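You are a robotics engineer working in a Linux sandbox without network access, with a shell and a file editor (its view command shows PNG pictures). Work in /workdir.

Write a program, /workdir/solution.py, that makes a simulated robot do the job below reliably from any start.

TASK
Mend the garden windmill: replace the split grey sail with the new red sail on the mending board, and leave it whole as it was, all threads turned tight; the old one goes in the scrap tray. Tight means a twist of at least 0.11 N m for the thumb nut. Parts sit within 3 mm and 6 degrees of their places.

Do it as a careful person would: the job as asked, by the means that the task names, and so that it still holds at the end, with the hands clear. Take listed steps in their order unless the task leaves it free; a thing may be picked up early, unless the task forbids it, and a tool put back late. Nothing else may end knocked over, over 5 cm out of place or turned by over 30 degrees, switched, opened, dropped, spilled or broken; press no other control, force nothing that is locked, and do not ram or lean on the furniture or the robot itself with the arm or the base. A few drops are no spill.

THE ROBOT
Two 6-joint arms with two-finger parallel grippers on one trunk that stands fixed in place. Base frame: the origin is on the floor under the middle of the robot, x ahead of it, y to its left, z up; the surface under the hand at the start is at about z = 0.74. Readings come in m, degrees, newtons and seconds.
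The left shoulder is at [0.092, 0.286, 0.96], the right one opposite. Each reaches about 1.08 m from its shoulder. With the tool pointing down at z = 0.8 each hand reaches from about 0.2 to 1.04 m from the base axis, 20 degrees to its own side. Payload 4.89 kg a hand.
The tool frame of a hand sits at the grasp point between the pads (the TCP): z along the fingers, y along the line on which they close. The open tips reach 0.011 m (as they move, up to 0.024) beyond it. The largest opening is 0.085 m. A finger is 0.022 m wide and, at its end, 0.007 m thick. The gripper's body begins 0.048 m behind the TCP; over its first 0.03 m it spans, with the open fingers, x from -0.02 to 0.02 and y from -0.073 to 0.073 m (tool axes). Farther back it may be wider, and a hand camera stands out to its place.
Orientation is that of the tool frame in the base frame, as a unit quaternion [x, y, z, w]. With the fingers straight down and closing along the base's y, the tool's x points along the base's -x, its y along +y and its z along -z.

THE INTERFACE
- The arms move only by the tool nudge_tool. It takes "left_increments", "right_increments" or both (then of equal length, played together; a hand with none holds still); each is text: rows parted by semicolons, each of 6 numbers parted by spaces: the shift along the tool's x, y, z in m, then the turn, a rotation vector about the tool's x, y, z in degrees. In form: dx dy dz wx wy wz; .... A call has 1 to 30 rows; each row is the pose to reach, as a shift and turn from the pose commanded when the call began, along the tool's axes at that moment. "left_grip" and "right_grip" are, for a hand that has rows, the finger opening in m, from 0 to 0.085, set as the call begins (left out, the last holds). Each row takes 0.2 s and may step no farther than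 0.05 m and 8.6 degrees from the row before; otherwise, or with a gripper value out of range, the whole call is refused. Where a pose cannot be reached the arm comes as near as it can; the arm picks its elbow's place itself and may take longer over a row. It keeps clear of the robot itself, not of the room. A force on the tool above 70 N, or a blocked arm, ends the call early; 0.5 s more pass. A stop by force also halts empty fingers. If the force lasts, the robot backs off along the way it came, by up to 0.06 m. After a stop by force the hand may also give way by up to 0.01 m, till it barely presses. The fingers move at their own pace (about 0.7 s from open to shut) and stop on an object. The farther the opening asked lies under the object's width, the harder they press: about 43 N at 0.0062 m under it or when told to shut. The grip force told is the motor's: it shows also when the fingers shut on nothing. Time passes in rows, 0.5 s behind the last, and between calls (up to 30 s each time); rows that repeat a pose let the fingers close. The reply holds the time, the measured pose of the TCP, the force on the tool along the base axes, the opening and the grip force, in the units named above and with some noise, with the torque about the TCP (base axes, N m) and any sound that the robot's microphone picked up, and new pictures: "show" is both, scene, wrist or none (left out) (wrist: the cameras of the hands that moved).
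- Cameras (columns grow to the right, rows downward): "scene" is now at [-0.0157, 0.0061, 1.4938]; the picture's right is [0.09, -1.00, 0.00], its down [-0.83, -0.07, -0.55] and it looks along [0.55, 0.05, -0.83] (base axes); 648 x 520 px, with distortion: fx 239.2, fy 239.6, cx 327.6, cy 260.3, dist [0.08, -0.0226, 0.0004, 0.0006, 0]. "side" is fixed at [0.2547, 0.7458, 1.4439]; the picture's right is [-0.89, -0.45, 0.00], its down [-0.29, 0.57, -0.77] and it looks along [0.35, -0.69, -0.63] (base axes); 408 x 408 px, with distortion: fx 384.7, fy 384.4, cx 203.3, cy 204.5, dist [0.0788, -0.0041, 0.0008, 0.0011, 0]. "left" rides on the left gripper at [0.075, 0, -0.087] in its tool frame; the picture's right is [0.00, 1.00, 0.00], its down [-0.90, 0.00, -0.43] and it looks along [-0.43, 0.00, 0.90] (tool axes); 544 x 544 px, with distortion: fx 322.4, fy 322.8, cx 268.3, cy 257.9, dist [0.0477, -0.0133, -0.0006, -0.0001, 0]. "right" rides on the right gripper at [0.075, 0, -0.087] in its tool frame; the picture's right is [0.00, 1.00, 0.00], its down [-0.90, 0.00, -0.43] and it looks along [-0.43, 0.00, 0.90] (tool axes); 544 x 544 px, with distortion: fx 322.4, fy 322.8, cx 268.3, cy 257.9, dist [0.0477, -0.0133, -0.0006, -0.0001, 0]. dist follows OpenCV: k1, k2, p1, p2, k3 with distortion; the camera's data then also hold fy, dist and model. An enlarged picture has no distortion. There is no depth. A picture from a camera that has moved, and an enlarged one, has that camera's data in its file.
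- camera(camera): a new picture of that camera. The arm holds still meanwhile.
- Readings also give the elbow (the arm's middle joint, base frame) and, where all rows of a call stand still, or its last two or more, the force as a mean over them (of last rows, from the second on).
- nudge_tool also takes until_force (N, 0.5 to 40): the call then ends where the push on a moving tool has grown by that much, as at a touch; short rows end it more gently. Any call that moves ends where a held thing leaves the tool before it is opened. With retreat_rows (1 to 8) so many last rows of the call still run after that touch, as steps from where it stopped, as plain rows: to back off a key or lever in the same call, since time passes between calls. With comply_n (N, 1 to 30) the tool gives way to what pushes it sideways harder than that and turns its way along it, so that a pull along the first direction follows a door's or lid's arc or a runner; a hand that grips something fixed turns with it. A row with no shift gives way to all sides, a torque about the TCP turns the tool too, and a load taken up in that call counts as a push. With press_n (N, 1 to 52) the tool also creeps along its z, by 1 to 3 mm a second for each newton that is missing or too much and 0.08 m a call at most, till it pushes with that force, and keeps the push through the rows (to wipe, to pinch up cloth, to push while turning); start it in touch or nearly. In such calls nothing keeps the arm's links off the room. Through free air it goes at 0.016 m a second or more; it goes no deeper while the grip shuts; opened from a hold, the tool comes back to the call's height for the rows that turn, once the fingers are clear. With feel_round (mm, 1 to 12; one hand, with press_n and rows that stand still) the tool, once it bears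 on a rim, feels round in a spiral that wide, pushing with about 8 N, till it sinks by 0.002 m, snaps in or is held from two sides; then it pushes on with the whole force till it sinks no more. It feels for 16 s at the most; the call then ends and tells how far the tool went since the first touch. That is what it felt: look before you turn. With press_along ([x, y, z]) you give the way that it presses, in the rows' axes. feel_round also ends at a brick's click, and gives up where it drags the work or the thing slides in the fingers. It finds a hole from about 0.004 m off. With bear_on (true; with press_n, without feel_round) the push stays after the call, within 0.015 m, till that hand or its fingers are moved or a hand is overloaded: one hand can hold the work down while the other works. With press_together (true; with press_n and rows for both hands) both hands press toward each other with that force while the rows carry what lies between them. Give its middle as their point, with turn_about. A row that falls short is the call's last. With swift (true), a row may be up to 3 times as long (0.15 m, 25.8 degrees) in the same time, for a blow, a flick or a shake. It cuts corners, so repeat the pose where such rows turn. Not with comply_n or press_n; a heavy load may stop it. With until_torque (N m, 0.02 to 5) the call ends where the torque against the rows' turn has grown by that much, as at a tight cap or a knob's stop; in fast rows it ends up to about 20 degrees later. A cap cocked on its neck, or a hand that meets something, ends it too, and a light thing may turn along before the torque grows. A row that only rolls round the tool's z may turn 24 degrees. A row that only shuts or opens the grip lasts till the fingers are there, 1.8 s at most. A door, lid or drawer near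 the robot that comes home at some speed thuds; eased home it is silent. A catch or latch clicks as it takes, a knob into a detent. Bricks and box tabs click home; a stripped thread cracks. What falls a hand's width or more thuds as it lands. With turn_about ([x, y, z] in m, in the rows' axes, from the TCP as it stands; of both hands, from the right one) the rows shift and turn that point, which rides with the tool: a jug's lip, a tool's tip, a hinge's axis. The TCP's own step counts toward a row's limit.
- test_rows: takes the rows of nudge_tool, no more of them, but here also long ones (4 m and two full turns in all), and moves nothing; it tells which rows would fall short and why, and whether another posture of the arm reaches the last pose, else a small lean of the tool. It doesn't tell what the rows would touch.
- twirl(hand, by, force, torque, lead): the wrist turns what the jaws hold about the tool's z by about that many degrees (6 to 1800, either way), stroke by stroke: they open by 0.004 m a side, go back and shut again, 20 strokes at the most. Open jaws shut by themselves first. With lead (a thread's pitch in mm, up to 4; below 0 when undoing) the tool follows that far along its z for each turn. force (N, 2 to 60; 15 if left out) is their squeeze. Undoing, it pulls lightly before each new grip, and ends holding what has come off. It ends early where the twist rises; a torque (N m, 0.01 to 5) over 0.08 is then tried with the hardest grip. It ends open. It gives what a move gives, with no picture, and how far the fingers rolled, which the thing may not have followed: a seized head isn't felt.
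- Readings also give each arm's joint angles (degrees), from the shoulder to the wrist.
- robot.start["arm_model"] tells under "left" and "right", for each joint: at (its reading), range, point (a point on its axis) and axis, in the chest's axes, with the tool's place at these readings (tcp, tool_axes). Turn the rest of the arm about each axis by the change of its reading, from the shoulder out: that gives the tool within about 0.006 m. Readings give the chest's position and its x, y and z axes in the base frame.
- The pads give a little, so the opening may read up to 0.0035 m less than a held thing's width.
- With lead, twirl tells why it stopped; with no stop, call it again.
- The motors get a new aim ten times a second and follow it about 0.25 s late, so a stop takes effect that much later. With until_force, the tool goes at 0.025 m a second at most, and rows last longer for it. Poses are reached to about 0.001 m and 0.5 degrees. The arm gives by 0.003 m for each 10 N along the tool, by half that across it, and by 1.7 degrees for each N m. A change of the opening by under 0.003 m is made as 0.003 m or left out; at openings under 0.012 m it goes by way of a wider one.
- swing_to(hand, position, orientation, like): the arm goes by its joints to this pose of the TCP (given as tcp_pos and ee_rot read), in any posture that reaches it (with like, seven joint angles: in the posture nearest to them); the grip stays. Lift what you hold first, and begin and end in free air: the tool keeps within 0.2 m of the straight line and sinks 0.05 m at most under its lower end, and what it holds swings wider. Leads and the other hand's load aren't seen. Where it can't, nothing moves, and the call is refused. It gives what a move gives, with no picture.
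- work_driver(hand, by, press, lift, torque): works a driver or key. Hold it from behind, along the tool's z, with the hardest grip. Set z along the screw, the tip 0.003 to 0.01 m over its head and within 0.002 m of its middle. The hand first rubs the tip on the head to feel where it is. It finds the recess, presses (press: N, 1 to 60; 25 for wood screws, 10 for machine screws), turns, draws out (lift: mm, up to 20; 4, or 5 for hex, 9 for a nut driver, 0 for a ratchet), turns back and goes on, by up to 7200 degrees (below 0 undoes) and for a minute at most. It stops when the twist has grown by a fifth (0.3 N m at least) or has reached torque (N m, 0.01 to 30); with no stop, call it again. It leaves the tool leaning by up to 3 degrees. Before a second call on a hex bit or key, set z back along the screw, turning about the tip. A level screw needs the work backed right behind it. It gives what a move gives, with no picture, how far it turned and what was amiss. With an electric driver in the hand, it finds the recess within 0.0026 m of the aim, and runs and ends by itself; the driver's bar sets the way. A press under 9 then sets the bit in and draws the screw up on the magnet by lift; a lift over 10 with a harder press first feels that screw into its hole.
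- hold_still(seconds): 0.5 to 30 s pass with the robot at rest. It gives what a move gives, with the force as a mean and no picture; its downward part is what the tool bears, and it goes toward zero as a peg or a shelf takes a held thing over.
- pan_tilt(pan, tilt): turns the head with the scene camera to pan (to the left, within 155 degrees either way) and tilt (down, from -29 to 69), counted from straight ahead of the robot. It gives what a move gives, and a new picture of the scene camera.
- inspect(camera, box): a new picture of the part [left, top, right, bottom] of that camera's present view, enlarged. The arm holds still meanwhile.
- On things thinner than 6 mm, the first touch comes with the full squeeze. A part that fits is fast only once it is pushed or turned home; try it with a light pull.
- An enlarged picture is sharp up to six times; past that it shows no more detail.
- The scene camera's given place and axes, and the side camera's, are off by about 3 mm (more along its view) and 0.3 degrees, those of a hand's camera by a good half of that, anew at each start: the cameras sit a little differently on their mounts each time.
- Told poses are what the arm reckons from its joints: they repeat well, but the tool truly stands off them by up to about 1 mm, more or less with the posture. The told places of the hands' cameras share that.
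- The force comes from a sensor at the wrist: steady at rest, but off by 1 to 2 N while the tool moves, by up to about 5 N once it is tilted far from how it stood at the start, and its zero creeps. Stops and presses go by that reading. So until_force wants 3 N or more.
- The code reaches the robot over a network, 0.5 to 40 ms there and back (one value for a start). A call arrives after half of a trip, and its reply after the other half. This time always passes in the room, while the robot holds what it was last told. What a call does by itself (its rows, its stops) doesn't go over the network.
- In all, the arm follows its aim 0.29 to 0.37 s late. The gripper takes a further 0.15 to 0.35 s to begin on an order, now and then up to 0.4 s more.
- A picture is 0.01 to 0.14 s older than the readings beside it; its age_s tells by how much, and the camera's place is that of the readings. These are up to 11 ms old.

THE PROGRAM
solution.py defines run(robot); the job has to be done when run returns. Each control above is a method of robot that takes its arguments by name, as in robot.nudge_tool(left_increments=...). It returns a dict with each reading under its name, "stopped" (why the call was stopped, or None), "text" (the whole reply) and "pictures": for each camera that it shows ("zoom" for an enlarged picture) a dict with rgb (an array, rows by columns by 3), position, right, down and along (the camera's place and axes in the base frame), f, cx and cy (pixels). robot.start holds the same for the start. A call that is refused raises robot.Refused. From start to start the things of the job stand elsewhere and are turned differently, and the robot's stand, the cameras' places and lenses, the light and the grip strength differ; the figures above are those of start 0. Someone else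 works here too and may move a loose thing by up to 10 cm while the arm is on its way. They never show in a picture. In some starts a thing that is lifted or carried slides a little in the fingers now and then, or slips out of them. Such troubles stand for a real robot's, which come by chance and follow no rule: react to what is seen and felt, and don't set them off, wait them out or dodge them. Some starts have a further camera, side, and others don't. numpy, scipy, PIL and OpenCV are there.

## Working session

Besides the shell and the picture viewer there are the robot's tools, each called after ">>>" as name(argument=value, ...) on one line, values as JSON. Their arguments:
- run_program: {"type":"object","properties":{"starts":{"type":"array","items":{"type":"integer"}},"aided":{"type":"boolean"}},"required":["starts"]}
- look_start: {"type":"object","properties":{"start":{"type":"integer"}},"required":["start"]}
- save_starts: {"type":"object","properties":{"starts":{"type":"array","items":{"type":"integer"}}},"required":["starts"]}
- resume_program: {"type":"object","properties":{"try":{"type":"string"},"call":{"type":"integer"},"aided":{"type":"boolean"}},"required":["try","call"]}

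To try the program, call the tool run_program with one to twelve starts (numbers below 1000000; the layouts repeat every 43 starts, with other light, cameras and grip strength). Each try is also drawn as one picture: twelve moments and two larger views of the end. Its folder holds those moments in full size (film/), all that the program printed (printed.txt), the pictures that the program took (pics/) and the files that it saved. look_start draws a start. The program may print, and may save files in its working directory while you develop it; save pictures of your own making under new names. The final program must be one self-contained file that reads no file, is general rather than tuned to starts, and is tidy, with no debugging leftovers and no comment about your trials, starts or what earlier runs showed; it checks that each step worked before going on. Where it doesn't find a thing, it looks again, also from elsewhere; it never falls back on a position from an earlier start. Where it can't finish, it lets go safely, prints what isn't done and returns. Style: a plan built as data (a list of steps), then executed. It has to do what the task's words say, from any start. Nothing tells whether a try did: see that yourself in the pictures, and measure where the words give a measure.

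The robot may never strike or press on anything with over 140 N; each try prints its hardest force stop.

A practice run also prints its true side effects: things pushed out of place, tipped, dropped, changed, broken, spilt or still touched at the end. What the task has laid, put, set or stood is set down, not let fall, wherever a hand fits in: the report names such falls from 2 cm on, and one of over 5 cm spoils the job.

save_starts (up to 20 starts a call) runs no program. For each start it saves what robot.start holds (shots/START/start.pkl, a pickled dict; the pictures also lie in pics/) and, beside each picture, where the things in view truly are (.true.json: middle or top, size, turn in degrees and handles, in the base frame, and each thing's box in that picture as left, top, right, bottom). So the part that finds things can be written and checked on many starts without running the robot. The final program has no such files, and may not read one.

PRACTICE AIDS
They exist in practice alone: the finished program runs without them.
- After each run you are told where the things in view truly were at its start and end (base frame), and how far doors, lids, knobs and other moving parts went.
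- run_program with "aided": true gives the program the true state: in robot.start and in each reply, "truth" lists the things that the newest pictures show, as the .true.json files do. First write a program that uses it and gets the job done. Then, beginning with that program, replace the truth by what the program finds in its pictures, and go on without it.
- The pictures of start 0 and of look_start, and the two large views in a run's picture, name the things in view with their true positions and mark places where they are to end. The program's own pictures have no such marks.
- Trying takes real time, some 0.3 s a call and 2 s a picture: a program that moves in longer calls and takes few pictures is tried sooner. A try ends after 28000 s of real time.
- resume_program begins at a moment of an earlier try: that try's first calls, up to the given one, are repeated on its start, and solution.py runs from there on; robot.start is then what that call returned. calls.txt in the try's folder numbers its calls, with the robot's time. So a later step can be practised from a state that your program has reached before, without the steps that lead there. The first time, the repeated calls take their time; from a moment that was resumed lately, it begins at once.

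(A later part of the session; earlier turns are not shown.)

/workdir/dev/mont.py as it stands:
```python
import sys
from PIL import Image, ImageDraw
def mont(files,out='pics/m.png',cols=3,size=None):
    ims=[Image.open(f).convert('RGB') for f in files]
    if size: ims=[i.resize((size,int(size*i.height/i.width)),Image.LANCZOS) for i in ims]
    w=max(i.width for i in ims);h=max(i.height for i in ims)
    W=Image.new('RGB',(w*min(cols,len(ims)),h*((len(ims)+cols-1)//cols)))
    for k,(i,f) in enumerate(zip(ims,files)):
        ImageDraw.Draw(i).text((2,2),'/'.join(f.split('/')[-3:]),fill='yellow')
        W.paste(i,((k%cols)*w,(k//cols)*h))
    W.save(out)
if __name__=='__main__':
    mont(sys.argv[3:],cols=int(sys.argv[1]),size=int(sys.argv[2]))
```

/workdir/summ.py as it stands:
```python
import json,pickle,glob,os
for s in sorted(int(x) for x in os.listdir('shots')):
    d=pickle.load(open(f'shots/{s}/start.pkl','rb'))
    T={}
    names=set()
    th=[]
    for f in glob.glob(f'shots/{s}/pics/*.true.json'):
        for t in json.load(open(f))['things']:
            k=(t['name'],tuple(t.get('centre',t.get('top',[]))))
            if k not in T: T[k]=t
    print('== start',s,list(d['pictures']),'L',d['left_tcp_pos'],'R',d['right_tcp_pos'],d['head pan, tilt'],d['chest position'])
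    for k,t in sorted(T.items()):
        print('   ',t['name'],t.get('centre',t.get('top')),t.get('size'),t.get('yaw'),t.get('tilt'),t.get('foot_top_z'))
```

>>> run_program(starts=[84,50,128,98,103,113,126,91,96,104,106,110], aided=true)

```text
start 84: the program ran to its end; ended at 343 s after 160 calls; force stops 0; side effects: none; picture: runs/018_start84/film.png
truly, at the start (base frame, m): windmill hub middle [0.56, 0.12, 0.8], turned -45.0 degrees; white sail middle [0.61, 0.069, 0.81], turned -45.0 degrees; red sail middle [0.61, 0.17, 0.81], turned 45.0 degrees; white sail middle [0.51, 0.17, 0.81], turned 135.0 degrees; red sail middle [0.487, -0.152, 0.762], turned -30.0 degrees; yellow face disc middle [0.56, 0.12, 0.831], turned -90.0 degrees; green spacer bead middle [0.56, 0.12, 0.844], turned -90.0 degrees; thumb nut middle [0.56, 0.12, 0.86], turned -90.0 degrees; split grey sail middle [0.51, 0.069, 0.81], turned -135.0 degrees; scrap tray inside top [0.65, -0.125, 0.756], turned -90.0 degrees; scrap tray middle [0.65, -0.125, 0.766], turned -90.0 degrees; mending board middle [0.57, 0.12, 0.758], turned -90.0 degrees; windmill stake middle [0.56, 0.265, 0.806], turned -90.0 degrees; purple t-shirt middle [0.515, -0.426, 0.766], its own corners (two of the hem, then the upper outer ends) [[0.427, -0.379, 0.742], [0.543, -0.497, 0.742], [0.562, -0.475, 0.756], [0.493, -0.352, 0.741]], the middle of its top edge [0.622, -0.491, 0.748], 20% lying open
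truly, at the end (base frame, m): windmill hub middle [0.559, 0.122, 0.8], turned -45.0 degrees; white sail middle [0.609, 0.071, 0.811], turned -46.0 degrees; red sail middle [0.61, 0.172, 0.808], turned 45.0 degrees; white sail middle [0.509, 0.173, 0.811], turned 135.0 degrees; red sail middle [0.487, -0.152, 0.762], turned -30.0 degrees; yellow face disc middle [0.648, 0.372, 0.758], turned -136.0 degrees; green spacer bead middle [0.474, 0.299, 0.759], turned -128.0 degrees; thumb nut middle [0.65, 0.29, 0.76], turned 46.0 degrees; split grey sail middle [0.649, -0.125, 0.765], turned -90.0 degrees; scrap tray inside top [0.65, -0.125, 0.756], turned -90.0 degrees; purple t-shirt middle [0.515, -0.426, 0.766], its own corners (two of the hem, then the upper outer ends) [[0.427, -0.379, 0.742], [0.543, -0.497, 0.742], [0.562, -0.475, 0.756], [0.493, -0.352, 0.741]], the middle of its top edge [0.622, -0.491, 0.748], 20% lying open; yellow duster middle [0.503, -0.715, 0.757], its own corners [[0.52, -0.717, 0.741], [0.481, -0.818, 0.747], [0.524, -0.767, 0.782], [0.543, -0.609, 0.741]], 29% lying open; windmill stake middle [0.559, 0.266, 0.806], turned -90.0 degrees
fit the new sail: the left arm fell short of its aim
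fit the new sail: the left arm fell short of its aim
fit the new sail: the left arm fell short of its aim
fit the new sail: the left arm fell short of its aim
fit the new sail: the left arm fell short of its aim
let go: the left arm fell short of its aim
Not done: fit the new sail; put the yellow disc back; put the green bead back; start the thumb nut on its thread; turn the thumb nut tight; see that the windmill is whole; see that the split sail lies in the tray; clear the hands

start 50: the program ran to its end; ended at 587 s after 293 calls; force stops 0; side effects: none; picture: runs/018_start50/film.png
truly, at the start (base frame, m): windmill hub middle [0.56, -0.03, 0.8], turned -45.0 degrees; white sail middle [0.61, -0.081, 0.81], turned -45.0 degrees; red sail middle [0.61, 0.02, 0.81], turned 45.0 degrees; white sail middle [0.51, 0.02, 0.81], turned 135.0 degrees; red sail middle [0.425, -0.303, 0.761], turned 129.0 degrees; yellow face disc middle [0.56, -0.03, 0.831], turned -90.0 degrees; green spacer bead middle [0.56, -0.03, 0.844], turned -90.0 degrees; thumb nut middle [0.56, -0.03, 0.86], turned -90.0 degrees; split grey sail middle [0.51, -0.081, 0.81], turned -135.0 degrees; scrap tray inside top [0.641, -0.195, 0.756], turned -69.0 degrees; scrap tray middle [0.641, -0.195, 0.766], turned -69.0 degrees; windmill stake middle [0.56, 0.115, 0.806], turned -90.0 degrees; mending board middle [0.57, -0.03, 0.758], turned -90.0 degrees; windmill leaflet middle [0.87, 0.04, 0.873], turned -83.0 degrees; purple t-shirt middle [0.515, -0.576, 0.766], its own corners (two of the hem, then the upper outer ends) [[0.427, -0.529, 0.742], [0.543, -0.647, 0.742], [0.562, -0.625, 0.756], [0.493, -0.502, 0.741]], the middle of its top edge [0.622, -0.641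, 0.748], 20% lying open; folded purple t-shirt middle [0.811, -0.583, 0.771], turned -89.0 degrees
truly, at the end (base frame, m): windmill hub middle [0.561, -0.031, 0.8], turned -45.0 degrees; white sail middle [0.612, -0.082, 0.81], turned -45.0 degrees; red sail middle [0.612, 0.019, 0.81], turned 45.0 degrees; white sail middle [0.511, 0.02, 0.81], turned 135.0 degrees; red sail middle [0.511, -0.082, 0.81], turned -135.0 degrees; yellow face disc middle [0.561, -0.031, 0.831], turned -134.0 degrees; green spacer bead middle [0.561, -0.031, 0.844], turned -135.0 degrees; thumb nut middle [0.561, -0.031, 0.86], turned -171.0 degrees; split grey sail middle [0.622, -0.202, 0.765], turned -69.0 degrees; scrap tray inside top [0.641, -0.195, 0.756], turned -69.0 degrees; purple t-shirt middle [0.515, -0.576, 0.766], its own corners (two of the hem, then the upper outer ends) [[0.427, -0.529, 0.742], [0.543, -0.647, 0.742], [0.562, -0.625, 0.756], [0.493, -0.502, 0.741]], the middle of its top edge [0.622, -0.641, 0.748], 20% lying open
The windmill is mended.

start 128: the program ran to its end; ended at 429 s after 184 calls; force stops 0; side effects: none; picture: runs/018_start128/film.png
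truly, at the start (base frame, m): windmill hub middle [0.61, -0.03, 0.8], turned -45.0 degrees; white sail middle [0.66, -0.081, 0.81], turned -45.0 degrees; red sail middle [0.66, 0.02, 0.81], turned 45.0 degrees; white sail middle [0.56, 0.02, 0.81], turned 135.0 degrees; red sail middle [0.476, -0.259, 0.761], turned 124.0 degrees; yellow face disc middle [0.61, -0.03, 0.831], turned -90.0 degrees; green spacer bead middle [0.61, -0.03, 0.844], turned -90.0 degrees; thumb nut middle [0.61, -0.03, 0.86], turned -90.0 degrees; split grey sail middle [0.56, -0.081, 0.81], turned -135.0 degrees; scrap tray inside top [0.7, -0.275, 0.756], turned -90.0 degrees; windmill stake middle [0.61, 0.115, 0.806], turned -90.0 degrees; mending board middle [0.62, -0.03, 0.758], turned -90.0 degrees; scrap tray middle [0.7, -0.275, 0.766], turned -90.0 degrees; purple t-shirt middle [0.565, -0.576, 0.766], its own corners (two of the hem, then the upper outer ends) [[0.477, -0.529, 0.742], [0.593, -0.647, 0.742], [0.612, -0.625, 0.756], [0.543, -0.502, 0.741]], the middle of its top edge [0.672, -0.641, 0.748], 20% lying open
truly, at the end (base frame, m): windmill hub middle [0.611, -0.031, 0.8], turned -44.0 degrees; white sail middle [0.663, -0.081, 0.811], turned -44.0 degrees; red sail middle [0.661, 0.02, 0.808], turned 46.0 degrees; white sail middle [0.56, 0.019, 0.811], turned 136.0 degrees; red sail middle [0.476, -0.259, 0.761], turned 124.0 degrees; yellow face disc middle [0.699, 0.22, 0.758], turned -134.0 degrees; green spacer bead middle [0.525, 0.149, 0.759], turned -136.0 degrees; thumb nut middle [0.7, 0.141, 0.76], turned 45.0 degrees; split grey sail middle [0.706, -0.275, 0.766], turned -97.0 degrees; scrap tray inside top [0.7, -0.275, 0.756], turned -90.0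 degrees; purple t-shirt middle [0.565, -0.576, 0.766], its own corners (two of the hem, then the upper outer ends) [[0.477, -0.529, 0.742], [0.593, -0.647, 0.742], [0.612, -0.625, 0.756], [0.543, -0.502, 0.741]], the middle of its top edge [0.672, -0.641, 0.748], 20% lying open; scrap tray middle [0.7, -0.275, 0.766], turned -90.0 degrees
fit the new sail: no hand can take hold of the new red sail
fit the new sail: no hand can take hold of the new red sail
fit the new sail: no hand can take hold of the new red sail
fit the new sail: no hand can take hold of the new red sail
fit the new sail: no hand can take hold of the new red sail
Not done: fit the new sail; put the yellow disc back; put the green bead back; start the thumb nut on its thread; turn the thumb nut tight; see that the windmill is whole; see that the split sail lies in the tray; clear the hands

start 98: the program ran to its end; ended at 573 s after 282 calls; force stops 0; side effects: none; picture: runs/018_start98/film.png
truly, at the start (base frame, m): windmill hub middle [0.51, 0.07, 0.8], turned -45.0 degrees; white sail middle [0.56, 0.019, 0.81], turned -45.0 degrees; red sail middle [0.56, 0.12, 0.81], turned 45.0 degrees; white sail middle [0.46, 0.12, 0.81], turned 135.0 degrees; red sail middle [0.396, -0.203, 0.761], turned -56.0 degrees; yellow face disc middle [0.51, 0.07, 0.831], turned -90.0 degrees; green spacer bead middle [0.51, 0.07, 0.844], turned -90.0 degrees; thumb nut middle [0.51, 0.07, 0.86], turned -90.0 degrees; split grey sail middle [0.46, 0.019, 0.81], turned -135.0 degrees; scrap tray inside top [0.574, -0.115, 0.756], turned -6.0 degrees; scrap tray middle [0.574, -0.115, 0.766], turned -6.0 degrees; windmill stake middle [0.51, 0.215, 0.806], turned -90.0 degrees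; windmill leaflet middle [0.816, 0.075, 0.873], turned -84.0 degrees; mending board middle [0.52, 0.07, 0.758], turned -90.0 degrees; purple t-shirt middle [0.465, -0.476, 0.766], its own corners (two of the hem, then the upper outer ends) [[0.377, -0.429, 0.742], [0.493, -0.547, 0.742], [0.512, -0.525, 0.756], [0.443, -0.402, 0.741]], the middle of its top edge [0.572, -0.541, 0.748], 20% lying open
truly, at the end (base frame, m): windmill hub middle [0.51, 0.071, 0.8], turned -45.0 degrees; white sail middle [0.561, 0.02, 0.811], turned -45.0 degrees; red sail middle [0.561, 0.121, 0.81], turned 45.0 degrees; white sail middle [0.46, 0.121, 0.81], turned 135.0 degrees; red sail middle [0.46, 0.02, 0.81], turned -135.0 degrees; yellow face disc middle [0.51, 0.071, 0.831], turned -138.0 degrees; green spacer bead middle [0.51, 0.071, 0.844], turned -133.0 degrees; thumb nut middle [0.51, 0.07, 0.86], turned -171.0 degrees; split grey sail middle [0.574, -0.117, 0.765], turned 173.0 degrees; scrap tray inside top [0.574, -0.115, 0.756], turned -6.0 degrees; purple t-shirt middle [0.465, -0.476, 0.766], its own corners (two of the hem, then the upper outer ends) [[0.377, -0.429, 0.742], [0.493, -0.547, 0.742], [0.512, -0.525, 0.756], [0.443, -0.402, 0.741]], the middle of its top edge [0.572, -0.541, 0.748], 20% lying open; folded purple t-shirt middle [0.761, -0.483, 0.771], turned -89.0 degrees; yellow duster middle [0.453, -0.765, 0.757], its own corners [[0.47, -0.767, 0.741], [0.431, -0.868, 0.747], [0.474, -0.817, 0.782], [0.493, -0.659, 0.741]], 29% lying open; folded purple t-shirt middle [0.759, -0.491, 0.75], turned -91.0 degrees
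The windmill is mended.

start 103: the program ran to its end; ended at 600 s after 295 calls; force stops 0; side effects: none; picture: runs/018_start103/film.png
truly, at the start (base frame, m): windmill hub middle [0.56, 0.17, 0.8], turned -45.0 degrees; white sail middle [0.61, 0.119, 0.81], turned -45.0 degrees; red sail middle [0.61, 0.22, 0.81], turned 45.0 degrees; white sail middle [0.51, 0.22, 0.81], turned 135.0 degrees; red sail middle [0.47, -0.066, 0.776], turned -90.0 degrees; yellow face disc middle [0.56, 0.17, 0.831], turned -90.0 degrees; green spacer bead middle [0.56, 0.17, 0.844], turned -90.0 degrees; thumb nut middle [0.56, 0.17, 0.86], turned -90.0 degrees; split grey sail middle [0.51, 0.119, 0.81], turned -135.0 degrees; scrap tray inside top [0.603, -0.002, 0.756], turned -13.0 degrees; scrap tray middle [0.603, -0.002, 0.766], turned -13.0 degrees; windmill stake middle [0.56, 0.315, 0.806], turned -90.0 degrees; mending board middle [0.57, 0.17, 0.758], turned -90.0 degrees; purple t-shirt middle [0.515, -0.376, 0.766], its own corners (two of the hem, then the upper outer ends) [[0.427, -0.329, 0.742], [0.543, -0.447, 0.742], [0.562, -0.425, 0.756], [0.493, -0.302, 0.741]], the middle of its top edge [0.622, -0.441, 0.748], 20% lying open; windmill leaflet middle [0.894, 0.282, 0.873], turned -87.0 degrees
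truly, at the end (base frame, m): windmill hub middle [0.559, 0.172, 0.8], turned -45.0 degrees; white sail middle [0.609, 0.122, 0.811], turned -45.0 degrees; red sail middle [0.61, 0.223, 0.81], turned 45.0 degrees; white sail middle [0.509, 0.223, 0.81], turned 135.0 degrees; red sail middle [0.509, 0.122, 0.81], turned -135.0 degrees; yellow face disc middle [0.56, 0.172, 0.831], turned -127.0 degrees; green spacer bead middle [0.559, 0.172, 0.844], turned -148.0 degrees; thumb nut middle [0.559, 0.172, 0.86], turned -172.0 degrees; split grey sail middle [0.602, -0.008, 0.766], turned 163.0 degrees; scrap tray inside top [0.603, -0.002, 0.756], turned -13.0 degrees; purple t-shirt middle [0.515, -0.376, 0.766], its own corners (two of the hem, then the upper outer ends) [[0.427, -0.329, 0.742], [0.543, -0.447, 0.742], [0.562, -0.425, 0.756], [0.493, -0.302, 0.741]], the middle of its top edge [0.622, -0.441, 0.748], 20% lying open; yellow duster middle [0.503, -0.665, 0.757], its own corners [[0.52, -0.667, 0.741], [0.481, -0.768, 0.747], [0.524, -0.717, 0.782], [0.543, -0.559, 0.741]], 29% lying open; windmill stake middle [0.56, 0.317, 0.806], turned -90.0 degrees
put the green bead back: the green bead is no longer where it was
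The windmill is mended.

start 113: the program ran to its end; ended at 583 s after 280 calls; force stops 0; side effects: none; picture: runs/018_start113/film.png
truly, at the start (base frame, m): windmill hub middle [0.71, 0.12, 0.8], turned -45.0 degrees; white sail middle [0.76, 0.069, 0.81], turned -45.0 degrees; red sail middle [0.76, 0.17, 0.81], turned 45.0 degrees; white sail middle [0.66, 0.17, 0.81], turned 135.0 degrees; red sail middle [0.62, -0.116, 0.776], turned -90.0 degrees; yellow face disc middle [0.71, 0.12, 0.831], turned -90.0 degrees; green spacer bead middle [0.71, 0.12, 0.844], turned -90.0 degrees; thumb nut middle [0.71, 0.12, 0.86], turned -90.0 degrees; split grey sail middle [0.66, 0.069, 0.81], turned -135.0 degrees; scrap tray inside top [0.761, -0.078, 0.756], turned -103.0 degrees; scrap tray middle [0.761, -0.078, 0.766], turned -103.0 degrees; windmill stake middle [0.71, 0.265, 0.806], turned -90.0 degrees; mending board middle [0.72, 0.12, 0.758], turned -90.0 degrees; purple t-shirt middle [0.665, -0.426, 0.766], its own corners (two of the hem, then the upper outer ends) [[0.577, -0.379, 0.742], [0.693, -0.497, 0.742], [0.712, -0.475, 0.756], [0.643, -0.352, 0.741]], the middle of its top edge [0.772, -0.491, 0.748], 20% lying open
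truly, at the end (base frame, m): windmill hub middle [0.71, 0.12, 0.8], turned -45.0 degrees; white sail middle [0.76, 0.069, 0.81], turned -45.0 degrees; red sail middle [0.761, 0.17, 0.81], turned 45.0 degrees; white sail middle [0.66, 0.17, 0.81], turned 135.0 degrees; red sail middle [0.659, 0.07, 0.81], turned -135.0 degrees; yellow face disc middle [0.709, 0.12, 0.831], turned -136.0 degrees; green spacer bead middle [0.709, 0.12, 0.844], turned -120.0 degrees; thumb nut middle [0.709, 0.12, 0.86], turned 140.0 degrees; split grey sail middle [0.763, -0.08, 0.765], turned -105.0 degrees; scrap tray inside top [0.761, -0.078, 0.756], turned -103.0 degrees; purple t-shirt middle [0.665, -0.426, 0.766], its own corners (two of the hem, then the upper outer ends) [[0.577, -0.379, 0.742], [0.693, -0.497, 0.742], [0.712, -0.475, 0.756], [0.643, -0.352, 0.741]], the middle of its top edge [0.772, -0.491, 0.748], 20% lying open; yellow duster middle [0.653, -0.715, 0.757], its own corners [[0.67, -0.717, 0.741], [0.631, -0.818, 0.747], [0.674, -0.767, 0.782], [0.693, -0.609, 0.741]], 29% lying open
The windmill is mended.

start 126: the program ran to its end; ended at 582 s after 287 calls; force stops 0; side effects: none; picture: runs/018_start126/film.png
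truly, at the start (base frame, m): windmill hub middle [0.71, -0.03, 0.8], turned -45.0 degrees; white sail middle [0.76, -0.081, 0.81], turned -45.0 degrees; red sail middle [0.76, 0.02, 0.81], turned 45.0 degrees; white sail middle [0.66, 0.02, 0.81], turned 135.0 degrees; red sail middle [0.642, -0.232, 0.776], turned 6.0 degrees; yellow face disc middle [0.71, -0.03, 0.831], turned -90.0 degrees; green spacer bead middle [0.71, -0.03, 0.844], turned -90.0 degrees; thumb nut middle [0.71, -0.03, 0.86], turned -90.0 degrees; split grey sail middle [0.66, -0.081, 0.81], turned -135.0 degrees; scrap tray inside top [0.8, -0.275, 0.756], turned -90.0 degrees; scrap tray middle [0.8, -0.275, 0.766], turned -90.0 degrees; windmill stake middle [0.71, 0.115, 0.806], turned -90.0 degrees; purple t-shirt middle [0.665, -0.576, 0.766], its own corners (two of the hem, then the upper outer ends) [[0.577, -0.529, 0.742], [0.693, -0.647, 0.742], [0.712, -0.625, 0.756], [0.643, -0.502, 0.741]], the middle of its top edge [0.772, -0.641, 0.748], 20% lying open; mending board middle [0.72, -0.03, 0.758], turned -90.0 degrees
truly, at the end (base frame, m): windmill hub middle [0.71, -0.03, 0.8], turned -44.0 degrees; white sail middle [0.761, -0.079, 0.811], turned -44.0 degrees; red sail middle [0.76, 0.021, 0.81], turned 46.0 degrees; white sail middle [0.66, 0.02, 0.81], turned 136.0 degrees; red sail middle [0.661, -0.081, 0.81], turned -134.0 degrees; yellow face disc middle [0.711, -0.031, 0.831], turned -136.0 degrees; green spacer bead middle [0.711, -0.03, 0.844], turned -134.0 degrees; thumb nut middle [0.71, -0.03, 0.86], turned -172.0 degrees; split grey sail middle [0.801, -0.276, 0.765], turned -90.0 degrees; scrap tray inside top [0.8, -0.275, 0.756], turned -90.0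 degrees; purple t-shirt middle [0.665, -0.576, 0.766], its own corners (two of the hem, then the upper outer ends) [[0.577, -0.529, 0.742], [0.693, -0.647, 0.742], [0.712, -0.625, 0.756], [0.643, -0.502, 0.741]], the middle of its top edge [0.772, -0.641, 0.748], 20% lying open
The windmill is mended.

start 91: the program ran to its end; ended at 558 s after 279 calls; force stops 0; side effects: none; picture: runs/018_start91/film.png
truly, at the start (base frame, m): windmill hub middle [0.56, 0.17, 0.8], turned -45.0 degrees; white sail middle [0.61, 0.119, 0.81], turned -45.0 degrees; red sail middle [0.61, 0.22, 0.81], turned 45.0 degrees; white sail middle [0.51, 0.22, 0.81], turned 135.0 degrees; red sail middle [0.505, -0.147, 0.758], turned -120.0 degrees; yellow face disc middle [0.56, 0.17, 0.831], turned -90.0 degrees; green spacer bead middle [0.56, 0.17, 0.844], turned -90.0 degrees; thumb nut middle [0.56, 0.17, 0.86], turned -90.0 degrees; split grey sail middle [0.51, 0.119, 0.81], turned -135.0 degrees; scrap tray inside top [0.65, -0.075, 0.756], turned -90.0 degrees; scrap tray middle [0.65, -0.075, 0.766], turned -90.0 degrees; windmill stake middle [0.56, 0.315, 0.806], turned -90.0 degrees; folded purple t-shirt middle [0.811, -0.383, 0.771], turned -89.0 degrees; purple t-shirt middle [0.515, -0.376, 0.766], its own corners (two of the hem, then the upper outer ends) [[0.427, -0.329, 0.742], [0.543, -0.447, 0.742], [0.562, -0.425, 0.756], [0.493, -0.302, 0.741]], the middle of its top edge [0.622, -0.441, 0.748], 20% lying open; folded purple t-shirt middle [0.809, -0.391, 0.75], turned -91.0 degrees; mending board middle [0.57, 0.17, 0.758], turned -90.0 degrees
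truly, at the end (base frame, m): windmill hub middle [0.561, 0.169, 0.8], turned -46.0 degrees; white sail middle [0.61, 0.118, 0.811], turned -46.0 degrees; red sail middle [0.612, 0.218, 0.81], turned 44.0 degrees; white sail middle [0.511, 0.22, 0.81], turned 134.0 degrees; red sail middle [0.51, 0.119, 0.81], turned -136.0 degrees; yellow face disc middle [0.561, 0.169, 0.831], turned -138.0 degrees; green spacer bead middle [0.561, 0.169, 0.844], turned -169.0 degrees; thumb nut middle [0.561, 0.169, 0.86], turned -130.0 degrees; split grey sail middle [0.65, -0.075, 0.765], turned -89.0 degrees; scrap tray inside top [0.65, -0.075, 0.756], turned -90.0 degrees; purple t-shirt middle [0.515, -0.376, 0.766], its own corners (two of the hem, then the upper outer ends) [[0.427, -0.329, 0.742], [0.543, -0.447, 0.742], [0.562, -0.425, 0.756], [0.493, -0.302, 0.741]], the middle of its top edge [0.622, -0.441, 0.748], 20% lying open; yellow duster middle [0.503, -0.665, 0.757], its own corners [[0.52, -0.667, 0.741], [0.481, -0.768, 0.747], [0.524, -0.717, 0.782], [0.543, -0.559, 0.741]], 29% lying open; windmill stake middle [0.561, 0.314, 0.806], turned -90.0 degrees
The windmill is mended.

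start 96: the program ran to its end; ended at 633 s after 303 calls; force stops 0; side effects: none; picture: runs/018_start96/film.png
truly, at the start (base frame, m): windmill hub middle [0.71, 0.07, 0.8], turned -45.0 degrees; white sail middle [0.76, 0.019, 0.81], turned -45.0 degrees; red sail middle [0.76, 0.12, 0.81], turned 45.0 degrees; white sail middle [0.66, 0.12, 0.81], turned 135.0 degrees; red sail middle [0.572, -0.198, 0.758], turned 134.0 degrees; yellow face disc middle [0.71, 0.07, 0.831], turned -90.0 degrees; green spacer bead middle [0.71, 0.07, 0.844], turned -90.0 degrees; thumb nut middle [0.71, 0.07, 0.86], turned -90.0 degrees; split grey sail middle [0.66, 0.019, 0.81], turned -135.0 degrees; scrap tray inside top [0.76, -0.095, 0.756], turned -121.0 degrees; windmill stake middle [0.71, 0.215, 0.806], turned -90.0 degrees; scrap tray middle [0.76, -0.095, 0.766], turned -121.0 degrees
truly, at the end (base frame, m): windmill hub middle [0.71, 0.073, 0.8], turned -46.0 degrees; white sail middle [0.76, 0.022, 0.811], turned -46.0 degrees; red sail middle [0.762, 0.122, 0.81], turned 44.0 degrees; white sail middle [0.661, 0.125, 0.81], turned 134.0 degrees; red sail middle [0.659, 0.024, 0.81], turned -136.0 degrees; yellow face disc middle [0.711, 0.073, 0.831], turned -138.0 degrees; green spacer bead middle [0.711, 0.073, 0.844], turned -141.0 degrees; thumb nut middle [0.71, 0.073, 0.86], turned 140.0 degrees; split grey sail middle [0.761, -0.096, 0.765], turned -121.0 degrees; scrap tray inside top [0.76, -0.095, 0.756], turned -121.0 degrees; purple t-shirt middle [0.665, -0.476, 0.766], its own corners (two of the hem, then the upper outer ends) [[0.577, -0.429, 0.742], [0.693, -0.547, 0.742], [0.712, -0.525, 0.756], [0.643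, -0.402, 0.741]], the middle of its top edge [0.772, -0.541, 0.748], 20% lying open
put the green bead back: the green bead is no longer where it was
The windmill is mended.

start 104: the program ran to its end; ended at 621 s after 300 calls; force stops 0; side effects: none; picture: runs/018_start104/film.png
truly, at the start (base frame, m): windmill hub middle [0.56, 0.07, 0.8], turned -45.0 degrees; white sail middle [0.61, 0.019, 0.81], turned -45.0 degrees; red sail middle [0.61, 0.12, 0.81], turned 45.0 degrees; white sail middle [0.51, 0.12, 0.81], turned 135.0 degrees; red sail middle [0.469, -0.226, 0.762], turned -162.0 degrees; yellow face disc middle [0.56, 0.07, 0.831], turned -90.0 degrees; green spacer bead middle [0.56, 0.07, 0.844], turned -90.0 degrees; thumb nut middle [0.56, 0.07, 0.86], turned -90.0 degrees; split grey sail middle [0.51, 0.019, 0.81], turned -135.0 degrees; scrap tray inside top [0.615, -0.087, 0.756], turned 94.0 degrees; windmill stake middle [0.56, 0.215, 0.806], turned -90.0 degrees; scrap tray middle [0.615, -0.087, 0.766], turned 94.0 degrees; mending board middle [0.57, 0.07, 0.758], turned -90.0 degrees; windmill leaflet middle [0.856, 0.049, 0.873], turned -88.0 degrees; purple t-shirt middle [0.515, -0.476, 0.766], its own corners (two of the hem, then the upper outer ends) [[0.427, -0.429, 0.742], [0.543, -0.547, 0.742], [0.562, -0.525, 0.756], [0.493, -0.402, 0.741]], the middle of its top edge [0.622, -0.541, 0.748], 20% lying open
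truly, at the end (base frame, m): windmill hub middle [0.561, 0.072, 0.8], turned -45.0 degrees; white sail middle [0.611, 0.022, 0.811], turned -45.0 degrees; red sail middle [0.611, 0.122, 0.81], turned 45.0 degrees; white sail middle [0.51, 0.122, 0.81], turned 135.0 degrees; red sail middle [0.511, 0.021, 0.81], turned -135.0 degrees; yellow face disc middle [0.56, 0.071, 0.831], turned -137.0 degrees; green spacer bead middle [0.56, 0.072, 0.844], turned -112.0 degrees; thumb nut middle [0.56, 0.072, 0.86], turned 142.0 degrees; split grey sail middle [0.599, -0.09, 0.765], turned -88.0 degrees; scrap tray inside top [0.615, -0.087, 0.756], turned 94.0 degrees; purple t-shirt middle [0.515, -0.476, 0.766], its own corners (two of the hem, then the upper outer ends) [[0.427, -0.429, 0.742], [0.543, -0.547, 0.742], [0.562, -0.525, 0.756], [0.493, -0.402, 0.741]], the middle of its top edge [0.622, -0.541, 0.748], 20% lying open; yellow duster middle [0.503, -0.765, 0.757], its own corners [[0.52, -0.767, 0.741], [0.481, -0.868, 0.747], [0.524, -0.817, 0.782], [0.543, -0.659, 0.741]], 29% lying open
put the green bead back: the left fingers shut to 16 mm instead of 22
The windmill is mended.

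start 106: the program ran to its end; ended at 583 s after 280 calls; force stops 0; side effects: none; picture: runs/018_start106/film.png
truly, at the start (base frame, m): windmill hub middle [0.56, 0.07, 0.8], turned -45.0 degrees; white sail middle [0.61, 0.019, 0.81], turned -45.0 degrees; red sail middle [0.61, 0.12, 0.81], turned 45.0 degrees; white sail middle [0.51, 0.12, 0.81], turned 135.0 degrees; red sail middle [0.524, -0.222, 0.762], turned 45.0 degrees; yellow face disc middle [0.56, 0.07, 0.831], turned -90.0 degrees; green spacer bead middle [0.56, 0.07, 0.844], turned -90.0 degrees; thumb nut middle [0.56, 0.07, 0.86], turned -90.0 degrees; split grey sail middle [0.51, 0.019, 0.81], turned -135.0 degrees; scrap tray inside top [0.624, -0.07, 0.756], turned -2.0 degrees; scrap tray middle [0.624, -0.07, 0.766], turned -2.0 degrees; windmill stake middle [0.56, 0.215, 0.806], turned -90.0 degrees; windmill leaflet middle [0.883, 0.181, 0.873], turned -89.0 degrees; mending board middle [0.57, 0.07, 0.758], turned -90.0 degrees; purple t-shirt middle [0.515, -0.476, 0.766], its own corners (two of the hem, then the upper outer ends) [[0.427, -0.429, 0.742], [0.543, -0.547, 0.742], [0.562, -0.525, 0.756], [0.493, -0.402, 0.741]], the middle of its top edge [0.622, -0.541, 0.748], 20% lying open; folded purple t-shirt middle [0.811, -0.483, 0.771], turned -89.0 degrees
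truly, at the end (base frame, m): windmill hub middle [0.559, 0.069, 0.8], turned -45.0 degrees; white sail middle [0.61, 0.019, 0.811], turned -45.0 degrees; red sail middle [0.609, 0.12, 0.81], turned 45.0 degrees; white sail middle [0.509, 0.119, 0.81], turned 135.0 degrees; red sail middle [0.509, 0.018, 0.81], turned -135.0 degrees; yellow face disc middle [0.559, 0.069, 0.831], turned -133.0 degrees; green spacer bead middle [0.559, 0.069, 0.844], turned -135.0 degrees; thumb nut middle [0.559, 0.069, 0.86], turned -170.0 degrees; split grey sail middle [0.624, -0.072, 0.765], turned 177.0 degrees; scrap tray inside top [0.624, -0.07, 0.756], turned -2.0 degrees; purple t-shirt middle [0.515, -0.476, 0.766], its own corners (two of the hem, then the upper outer ends) [[0.427, -0.429, 0.742], [0.543, -0.547, 0.742], [0.562, -0.525, 0.756], [0.493, -0.402, 0.741]], the middle of its top edge [0.622, -0.541, 0.748], 20% lying open; yellow duster middle [0.503, -0.765, 0.757], its own corners [[0.52, -0.767, 0.741], [0.481, -0.868, 0.747], [0.524, -0.817, 0.782], [0.543, -0.659, 0.741]], 29% lying open
The windmill is mended.

start 110: the program ran to its end; ended at 577 s after 289 calls; force stops 0; side effects: none; picture: runs/018_start110/film.png
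truly, at the start (base frame, m): windmill hub middle [0.71, 0.02, 0.8], turned -45.0 degrees; white sail middle [0.76, -0.031, 0.81], turned -45.0 degrees; red sail middle [0.76, 0.07, 0.81], turned 45.0 degrees; white sail middle [0.66, 0.07, 0.81], turned 135.0 degrees; red sail middle [0.647, -0.29, 0.762], turned -30.0 degrees; yellow face disc middle [0.71, 0.02, 0.831], turned -90.0 degrees; green spacer bead middle [0.71, 0.02, 0.844], turned -90.0 degrees; thumb nut middle [0.71, 0.02, 0.86], turned -90.0 degrees; split grey sail middle [0.66, -0.031, 0.81], turned -135.0 degrees; scrap tray inside top [0.8, -0.225, 0.756], turned -90.0 degrees; scrap tray middle [0.8, -0.225, 0.766], turned -90.0 degrees; windmill stake middle [0.71, 0.165, 0.806], turned -90.0 degrees; purple t-shirt middle [0.665, -0.526, 0.766], its own corners (two of the hem, then the upper outer ends) [[0.577, -0.479, 0.742], [0.693, -0.597, 0.742], [0.712, -0.575, 0.756], [0.643, -0.452, 0.741]], the middle of its top edge [0.772, -0.591, 0.748], 20% lying open; mending board middle [0.72, 0.02, 0.758], turned -90.0 degrees; folded purple t-shirt middle [0.961, -0.533, 0.771], turned -89.0 degrees; folded purple t-shirt middle [0.959, -0.541, 0.75], turned -91.0 degrees
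truly, at the end (base frame, m): windmill hub middle [0.711, 0.022, 0.8], turned -45.0 degrees; white sail middle [0.762, -0.028, 0.811], turned -45.0 degrees; red sail middle [0.761, 0.073, 0.81], turned 45.0 degrees; white sail middle [0.66, 0.072, 0.81], turned 135.0 degrees; red sail middle [0.661, -0.028, 0.81], turned -135.0 degrees; yellow face disc middle [0.712, 0.021, 0.831], turned -136.0 degrees; green spacer bead middle [0.711, 0.022, 0.844], turned -121.0 degrees; thumb nut middle [0.711, 0.021, 0.86], turned 145.0 degrees; split grey sail middle [0.8, -0.226, 0.765], turned -90.0 degrees; scrap tray inside top [0.8, -0.225, 0.756], turned -90.0 degrees; purple t-shirt middle [0.665, -0.526, 0.766], its own corners (two of the hem, then the upper outer ends) [[0.577, -0.479, 0.742], [0.693, -0.597, 0.742], [0.712, -0.575, 0.756], [0.643, -0.452, 0.741]], the middle of its top edge [0.772, -0.591, 0.748], 20% lying open
start the thumb nut on its thread: the thumb nut is no longer where it was
The windmill is mended.
```

```bash
cd /workdir; python3 dev/summ.py 018 8 | cut -c1-520; awk '/STEP fit the new/{f=1} f' runs/018_start84/log.txt | grep -v "agree" | head -24 | cut -c1-200
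```

```text
018_start103 ['END clock 599.8 real 988'] twist 0.16 LOW recheck@186=0.00
   #70 moved thumb nut see_held [-0.3  -0.44  5.01]; #160 sail touch; #180 spiral; #185 [put the green bead bac] 'the green bead is no longer where it was') 
018_start104 ['END clock 621.1 real 1035'] twist 0.18 LOW recheck@172=0.63
   #127 err scrap tray recheck [ 1.79 -1.31 -0.78]; #157 sail touch; #177 spiral; #182 spiral; #192 [put the green bead bac] 'the left fingers shut to 16 mm instead of 22') ; #217 spiral
018_start106 ['END clock 582.7 real 1039'] twist 0.17 LOW 
   #156 moved new red sail see_held [ 0.24 -2.89  0.87]; #159 sail touch; #179 spiral
018_start110 ['END clock 577.0 real 1032'] twist 0.19 LOW recheck@200=0.00
   #157 sail touch; #199 [start the thumb nut on] 'the thumb nut is no longer where it was') 
018_start113 ['END clock 582.7 real 974'] twist 0.17 LOW 
   #157 sail touch; #177 spiral; #196 spiral
018_start126 ['END clock 582.2 real 956'] twist 0.17 LOW 
   #154 moved new red sail see_held [-0.61  3.26 -0.55]; #157 sail touch; #177 spiral; #196 spiral
018_start128 ['END clock 429.1 real 758'] twist  LOW 
   #142 [fit the new sail] 'no hand can take hold of the new red sail') ; #152 [fit the new sail] 'no hand can take hold of the new red sail') ; #162 [fit the new sail] 'no hand can take hold of the new red sail') ; #172 [fit the new sail] 'no hand can take hold of the new red sail') ; #182 [fit the new sail] 'no hand can take hold of the new red sail') 
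018_start50 ['END clock 586.9 real 979'] twist 0.17 LOW measure@287=0.63
   #133 moved split grey sail see_held [ 4.13 -0.49  0.2 ]; #157 moved new red sail see_held [2.94 1.1  0.84]; #172 sail touch; #191 spiral; #210 spiral
018_start84 ['END clock 342.8 real 561'] twist  LOW 
   #145 [fit the new sail] 'the left arm fell short of its aim') 
018_start91 ['END clock 558.0 real 958'] twist 0.18 LOW 
   #157 sail touch; #177 spiral
018_start96 ['END clock 632.9 real 1136'] twist 0.21 LOW recheck@189=0.00
   #68 moved thumb nut see_held [-0.02  0.7  -6.4 ]; #163 sail touch; #183 spiral; #188 [put the green bead bac] 'the green bead is no longer where it was') 
018_start98 ['END clock 573.5 real 957'] twist 0.16 LOW 
   #129 err split grey sail see_held [ 0.06  2.58 -1.67]; #157 sail touch; #195 spiral
STEP fit the new sail call 137 clock 279.1 real 475
  #138 t283 nudge r r15  p [ 468.8 -478.4 1080.5] f [0.7 0.3 0.3] mz -0.01 g 84.8 j6 -27.2  
  #140 t295 nudge r r13 {'grip': 0.085} p [ 473.8 -143.3  864.6] f [-0.3  0.1 -0.1] mz 0.01 g 84.8 j6 46.1  
  #142 t300 nudge r r21 {'grip': 0.085} p [ 490.8 -163.2  865.2] f [-0.2  0.2 -0.4] mz 0.01 g 84.8 j6 -76.9  
    SET new red sail <- confirm [ 486.89 -152.14  761.34] [-29.7  11.7 -30.7] err [-0.11 -0.14 -0.66] d  
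  #144 t316 nudge r r16  p [ 468.5 -479.5 1080. ] f [ 0.3  0.4 -0.8] mz 0.0 g 84.8 j6 -27.4  
  #145 t321 nudge l r25 {'grip': 0.018} p [ 423.8 -172.9  898.9] f [ 0.5 -2.3  2.2] mz 0.31 g 18.5 j6 16.4  
TROUBLE Trouble('the left arm fell short of its aim') 
  #146 t322 hold_ l r1 {'seconds': 0.5} p [ 423.9 -172.8  899.1] f [ 0.89 -2.11  2.28] mz 0.32 g 18.5 j6 16.4  
  #147 t324 nudge l r3 {'grip': 0.06} p [ 423.9 -172.8  899.1] f [ 0.91 -2.14  2.27] mz 0.33 g 60.0 j6 16.4  
  #148 t325 nudge l r6  p [ 423.9 -172.8  899.1] f [ 0.9 -2.1  2.4] mz 0.31 g 60.0 j6 16.4  
  #149 t326 hold_ l r1 {'seconds': 0.5} p [ 423.9 -172.8  899.1] f [ 0.94 -2.13  2.26] mz 0.29 g 60.0 j6 16.4  
  #150 t328 nudge l r3 {'grip': 0.066} p [ 423.9 -172.8  899.1] f [ 0.9  -2.13  2.27] mz 0.34 g 66.0 j6 16.4  
  #151 t328 nudge l r6  p [ 423.9 -172.8  899.1] f [ 0.8 -2.   2.2] mz 0.29 g 66.0 j6 16.4  
  #152 t330 hold_ l r1 {'seconds': 0.5} p [ 423.9 -172.8  899.1] f [ 0.94 -2.15  2.31] mz 0.34 g 66.0 j6 16.4  
  #153 t331 nudge l r3 {'grip': 0.072} p [ 423.9 -172.8  899.1] f [ 0.93 -2.13  2.35] mz 0.31 g 72.0 j6 16.4  
  #154 t332 nudge l r6  p [ 423.9 -172.8  899.1] f [ 1.  -2.2  2.5] mz 0.33 g 72.0 j6 16.4  
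  #155 t333 hold_ l r1 {'seconds': 0.5} p [ 423.9 -172.8  899.1] f [ 0.93 -2.11  2.32] mz 0.32 g 72.0 j6 16.4  
  #156 t335 nudge l r3 {'grip': 0.078} p [ 423.9 -172.8  899.1] f [ 0.93 -2.12  2.35] mz 0.33 g 78.0 j6 16.4  
  #157 t336 nudge l r6  p [ 423.9 -172.8  899.1] f [ 1.2 -2.1  2.5] mz 0.32 g 78.0 j6 16.4  
  #158 t341 nudge l r21  p [ 478.4  556.7 1070.9] f [-0.4 -0.5  0.1] mz -0.01 g 78.0 j6 -35.7  
  #159 t342 hold_ l r1 {'seconds': 0.5} p [ 478.4  556.5 1070.9] f [-0.37 -0.53  0.08] mz 0.0 g 78.0 j6 -35.6  
  #160 t343 hold_ l r1 {'seconds': 0.5} p [ 478.4  556.5 1070.9] f [-0.38 -0.52  0.1 ] mz -0.01 g 78.0 j6 -35.6  
END clock 342.8 real 561
```

```bash
cd /workdir && awk '/STEP fit the new/{f=1} f' runs/018_start128/log.txt | grep -v "agree" | head -14 | cut -c1-200; grep "SET scrap tray\|SET split" runs/018_start128/log.txt | tail -4 | cut -c1-200
```

```text
STEP fit the new sail call 137 clock 267.9 real 495
  #138 t272 nudge r r14  p [ 472.4 -480.4 1083.2] f [0.  0.4 0.2] mz 0.0 g 85.3 j6 -27.0  
  #140 t285 nudge r r11 {'grip': 0.085} p [ 464.7 -245.5  866.4] f [0.2 0.3 0.5] mz 0.0 g 85.3 j6 44.3  
  #142 t289 nudge r r21 {'grip': 0.085} p [ 474.  -274.8  866.6] f [-0.3  0.1  0.4] mz 0.0 g 85.3 j6 -79.9  
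    SET new red sail <- confirm [ 474.74 -260.23  759.6 ] [123.4   9.1 -57.6] err [-1.26 -1.23 -1.4 ] d  
    SET new red sail <- lose [ 474.74 -260.23  759.6 ] [123.4   9.1 -57.6] err [-1.26 -1.23 -1.4 ] d [0. 0. 0.] 
TROUBLE Trouble('no hand can take hold of the new red sail') 
  #144 t304 hold_ r r1 {'seconds': 0.5} p [ 474.  -274.8  866.6] f [-0.24  0.22  0.4 ] mz 0.0 g 85.3 j6 -79.9  
  #145 t305 hold_ r r1 {'seconds': 0.5} p [ 474.  -274.8  866.6] f [-0.21  0.18  0.35] mz 0.0 g 85.3 j6 -79.9  
  #146 t306 nudge r r3 {'grip': 0.085} p [ 474.  -274.8  866.6] f [-0.25  0.14  0.31] mz 0.0 g 85.3 j6 -79.9  
  #147 t308 nudge r r7  p [ 474.  -274.5  896. ] f [-0.3  0.4  0. ] mz -0.02 g 85.3 j6 -79.9  
STEP fit the new sail call 147 clock 307.9 real 566
  #148 t311 nudge r r14  p [ 471.7 -480.3 1082.6] f [-0.3  0.4 -0.2] mz -0.01 g 85.3 j6 -27.3  
  #150 t318 nudge r r11 {'grip': 0.085} p [ 465.8 -245.4  866.7] f [-0.3  0.3  0.2] mz 0.01 g 85.3 j6 44.5  
    SET split grey sail <- see_held [ 699.49 -276.72  806.64] [-89.4   7.   -1.3] err [-1.51 -0.72 -2.36] d [-0.82 -1.2   0.12] inhand [-28.6    2.05  25.03] [   1.5    6.  -177.1]
    SET split grey sail <- release [ 699.88 -275.21  766.67] [-89.8   7.3  -0.3] err [-2.12 -0.21 -2.33] d [0. 0. 0.] 
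    SET scrap tray <- recheck [ 699.16 -275.93  764.12] [90.  0. -0.] err [-0.84 -0.93 -1.88] d [-0.74 -0.38 -0.  ] 
    SET split grey sail <- measure [ 706.44 -276.52  764.92] [-96.3  15.9 -15.9] err [ 0.44 -1.52 -1.08] d [12.16 -3.15  5.88] 
```

```bash
cd /workdir && grep "SET windmill" runs/018_start128/log.txt | sed -n '1,3p;$p' | cut -c1-170; grep "SET windmill" runs/018_start84/log.txt | sed -n '1,3p;$p' | cut -c1-170; python3 dev/mont.py 2 500 runs/018_start128/fit_141_0.jpg runs/018_start128/fit_143_0.jpg runs/018_start84/fit_141_0.jpg runs/018_start84/fit_143_0.jpg; grep -n "^14[4-8] " runs/018_start84/calls.txt | cut -c1-200; ls runs/018_start84
```

```text
    SET windmill <- find_windmill [603.9  -30.39 811.29] [-135.    0.    0.] err [-6.1  -0.39 11.29] d [603.9  -30.39 823.29] 
    SET windmill <- calibrate [609.15 -30.97 798.37] [-135.1   -0.     0. ] err [-0.85 -0.97 -1.63] d [  5.25  -0.58 -12.91] 
    SET windmill <- recheck [609.45 -31.25 798.37] [-135.1   -0.     0. ] err [-0.55 -1.25 -1.63] d [ 0.3  -0.29  0.  ] 
    SET windmill <- recheck [609.62 -31.28 798.37] [-135.   -0.    0.] err [-0.38 -0.28 -1.63] d [ 0.3  -0.03 -0.  ] 
    SET windmill <- find_windmill [555.82 122.09 808.64] [-134.8    0.     0. ] err [-4.18  2.09  8.64] d [555.82 122.09 820.64] 
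    SET windmill <- calibrate [559.71 120.12 799.05] [-134.8    0.     0. ] err [-0.29  0.12 -0.95] d [ 3.89 -1.97 -9.59] 
    SET windmill <- recheck [559.61 120.28 799.05] [-135.1    0.     0. ] err [-0.39  0.28 -0.95] d [-0.1   0.16  0.  ] 
    SET windmill <- recheck [559.48 121.14 799.05] [-135.2    0.     0. ] err [-0.52  0.14 -0.95] d [-0.37  0.12  0.  ] 
144:144 316.1 s nudge_tool
145:145 321.1 s nudge_tool
146:146 322.1 s hold_still
147:147 324.2 s nudge_tool
148:148 325.1 s nudge_tool
calls.txt
film
film.png
fit_003_0.jpg
fit_005_0.jpg
fit_007_0.jpg
fit_009_0.jpg
fit_012_0.jpg
fit_014_0.jpg
fit_016_0.jpg
fit_020_0.jpg
fit_020_1.jpg
fit_069_0.jpg
fit_071_0.jpg
fit_076_0.jpg
fit_078_0.jpg
fit_086_0.jpg
fit_088_0.jpg
fit_093_0.jpg
fit_095_0.jpg
fit_103_0.jpg
fit_105_0.jpg
fit_110_0.jpg
fit_112_0.jpg
fit_114_0.jpg
fit_116_0.jpg
fit_118_0.jpg
fit_126_0.jpg
fit_128_0.jpg
fit_130_0.jpg
fit_136_0.jpg
fit_137_0.jpg
fit_139_0.jpg
fit_141_0.jpg
fit_143_0.jpg
log.txt
pics
printed.txt
solution.py
states.pkl
```

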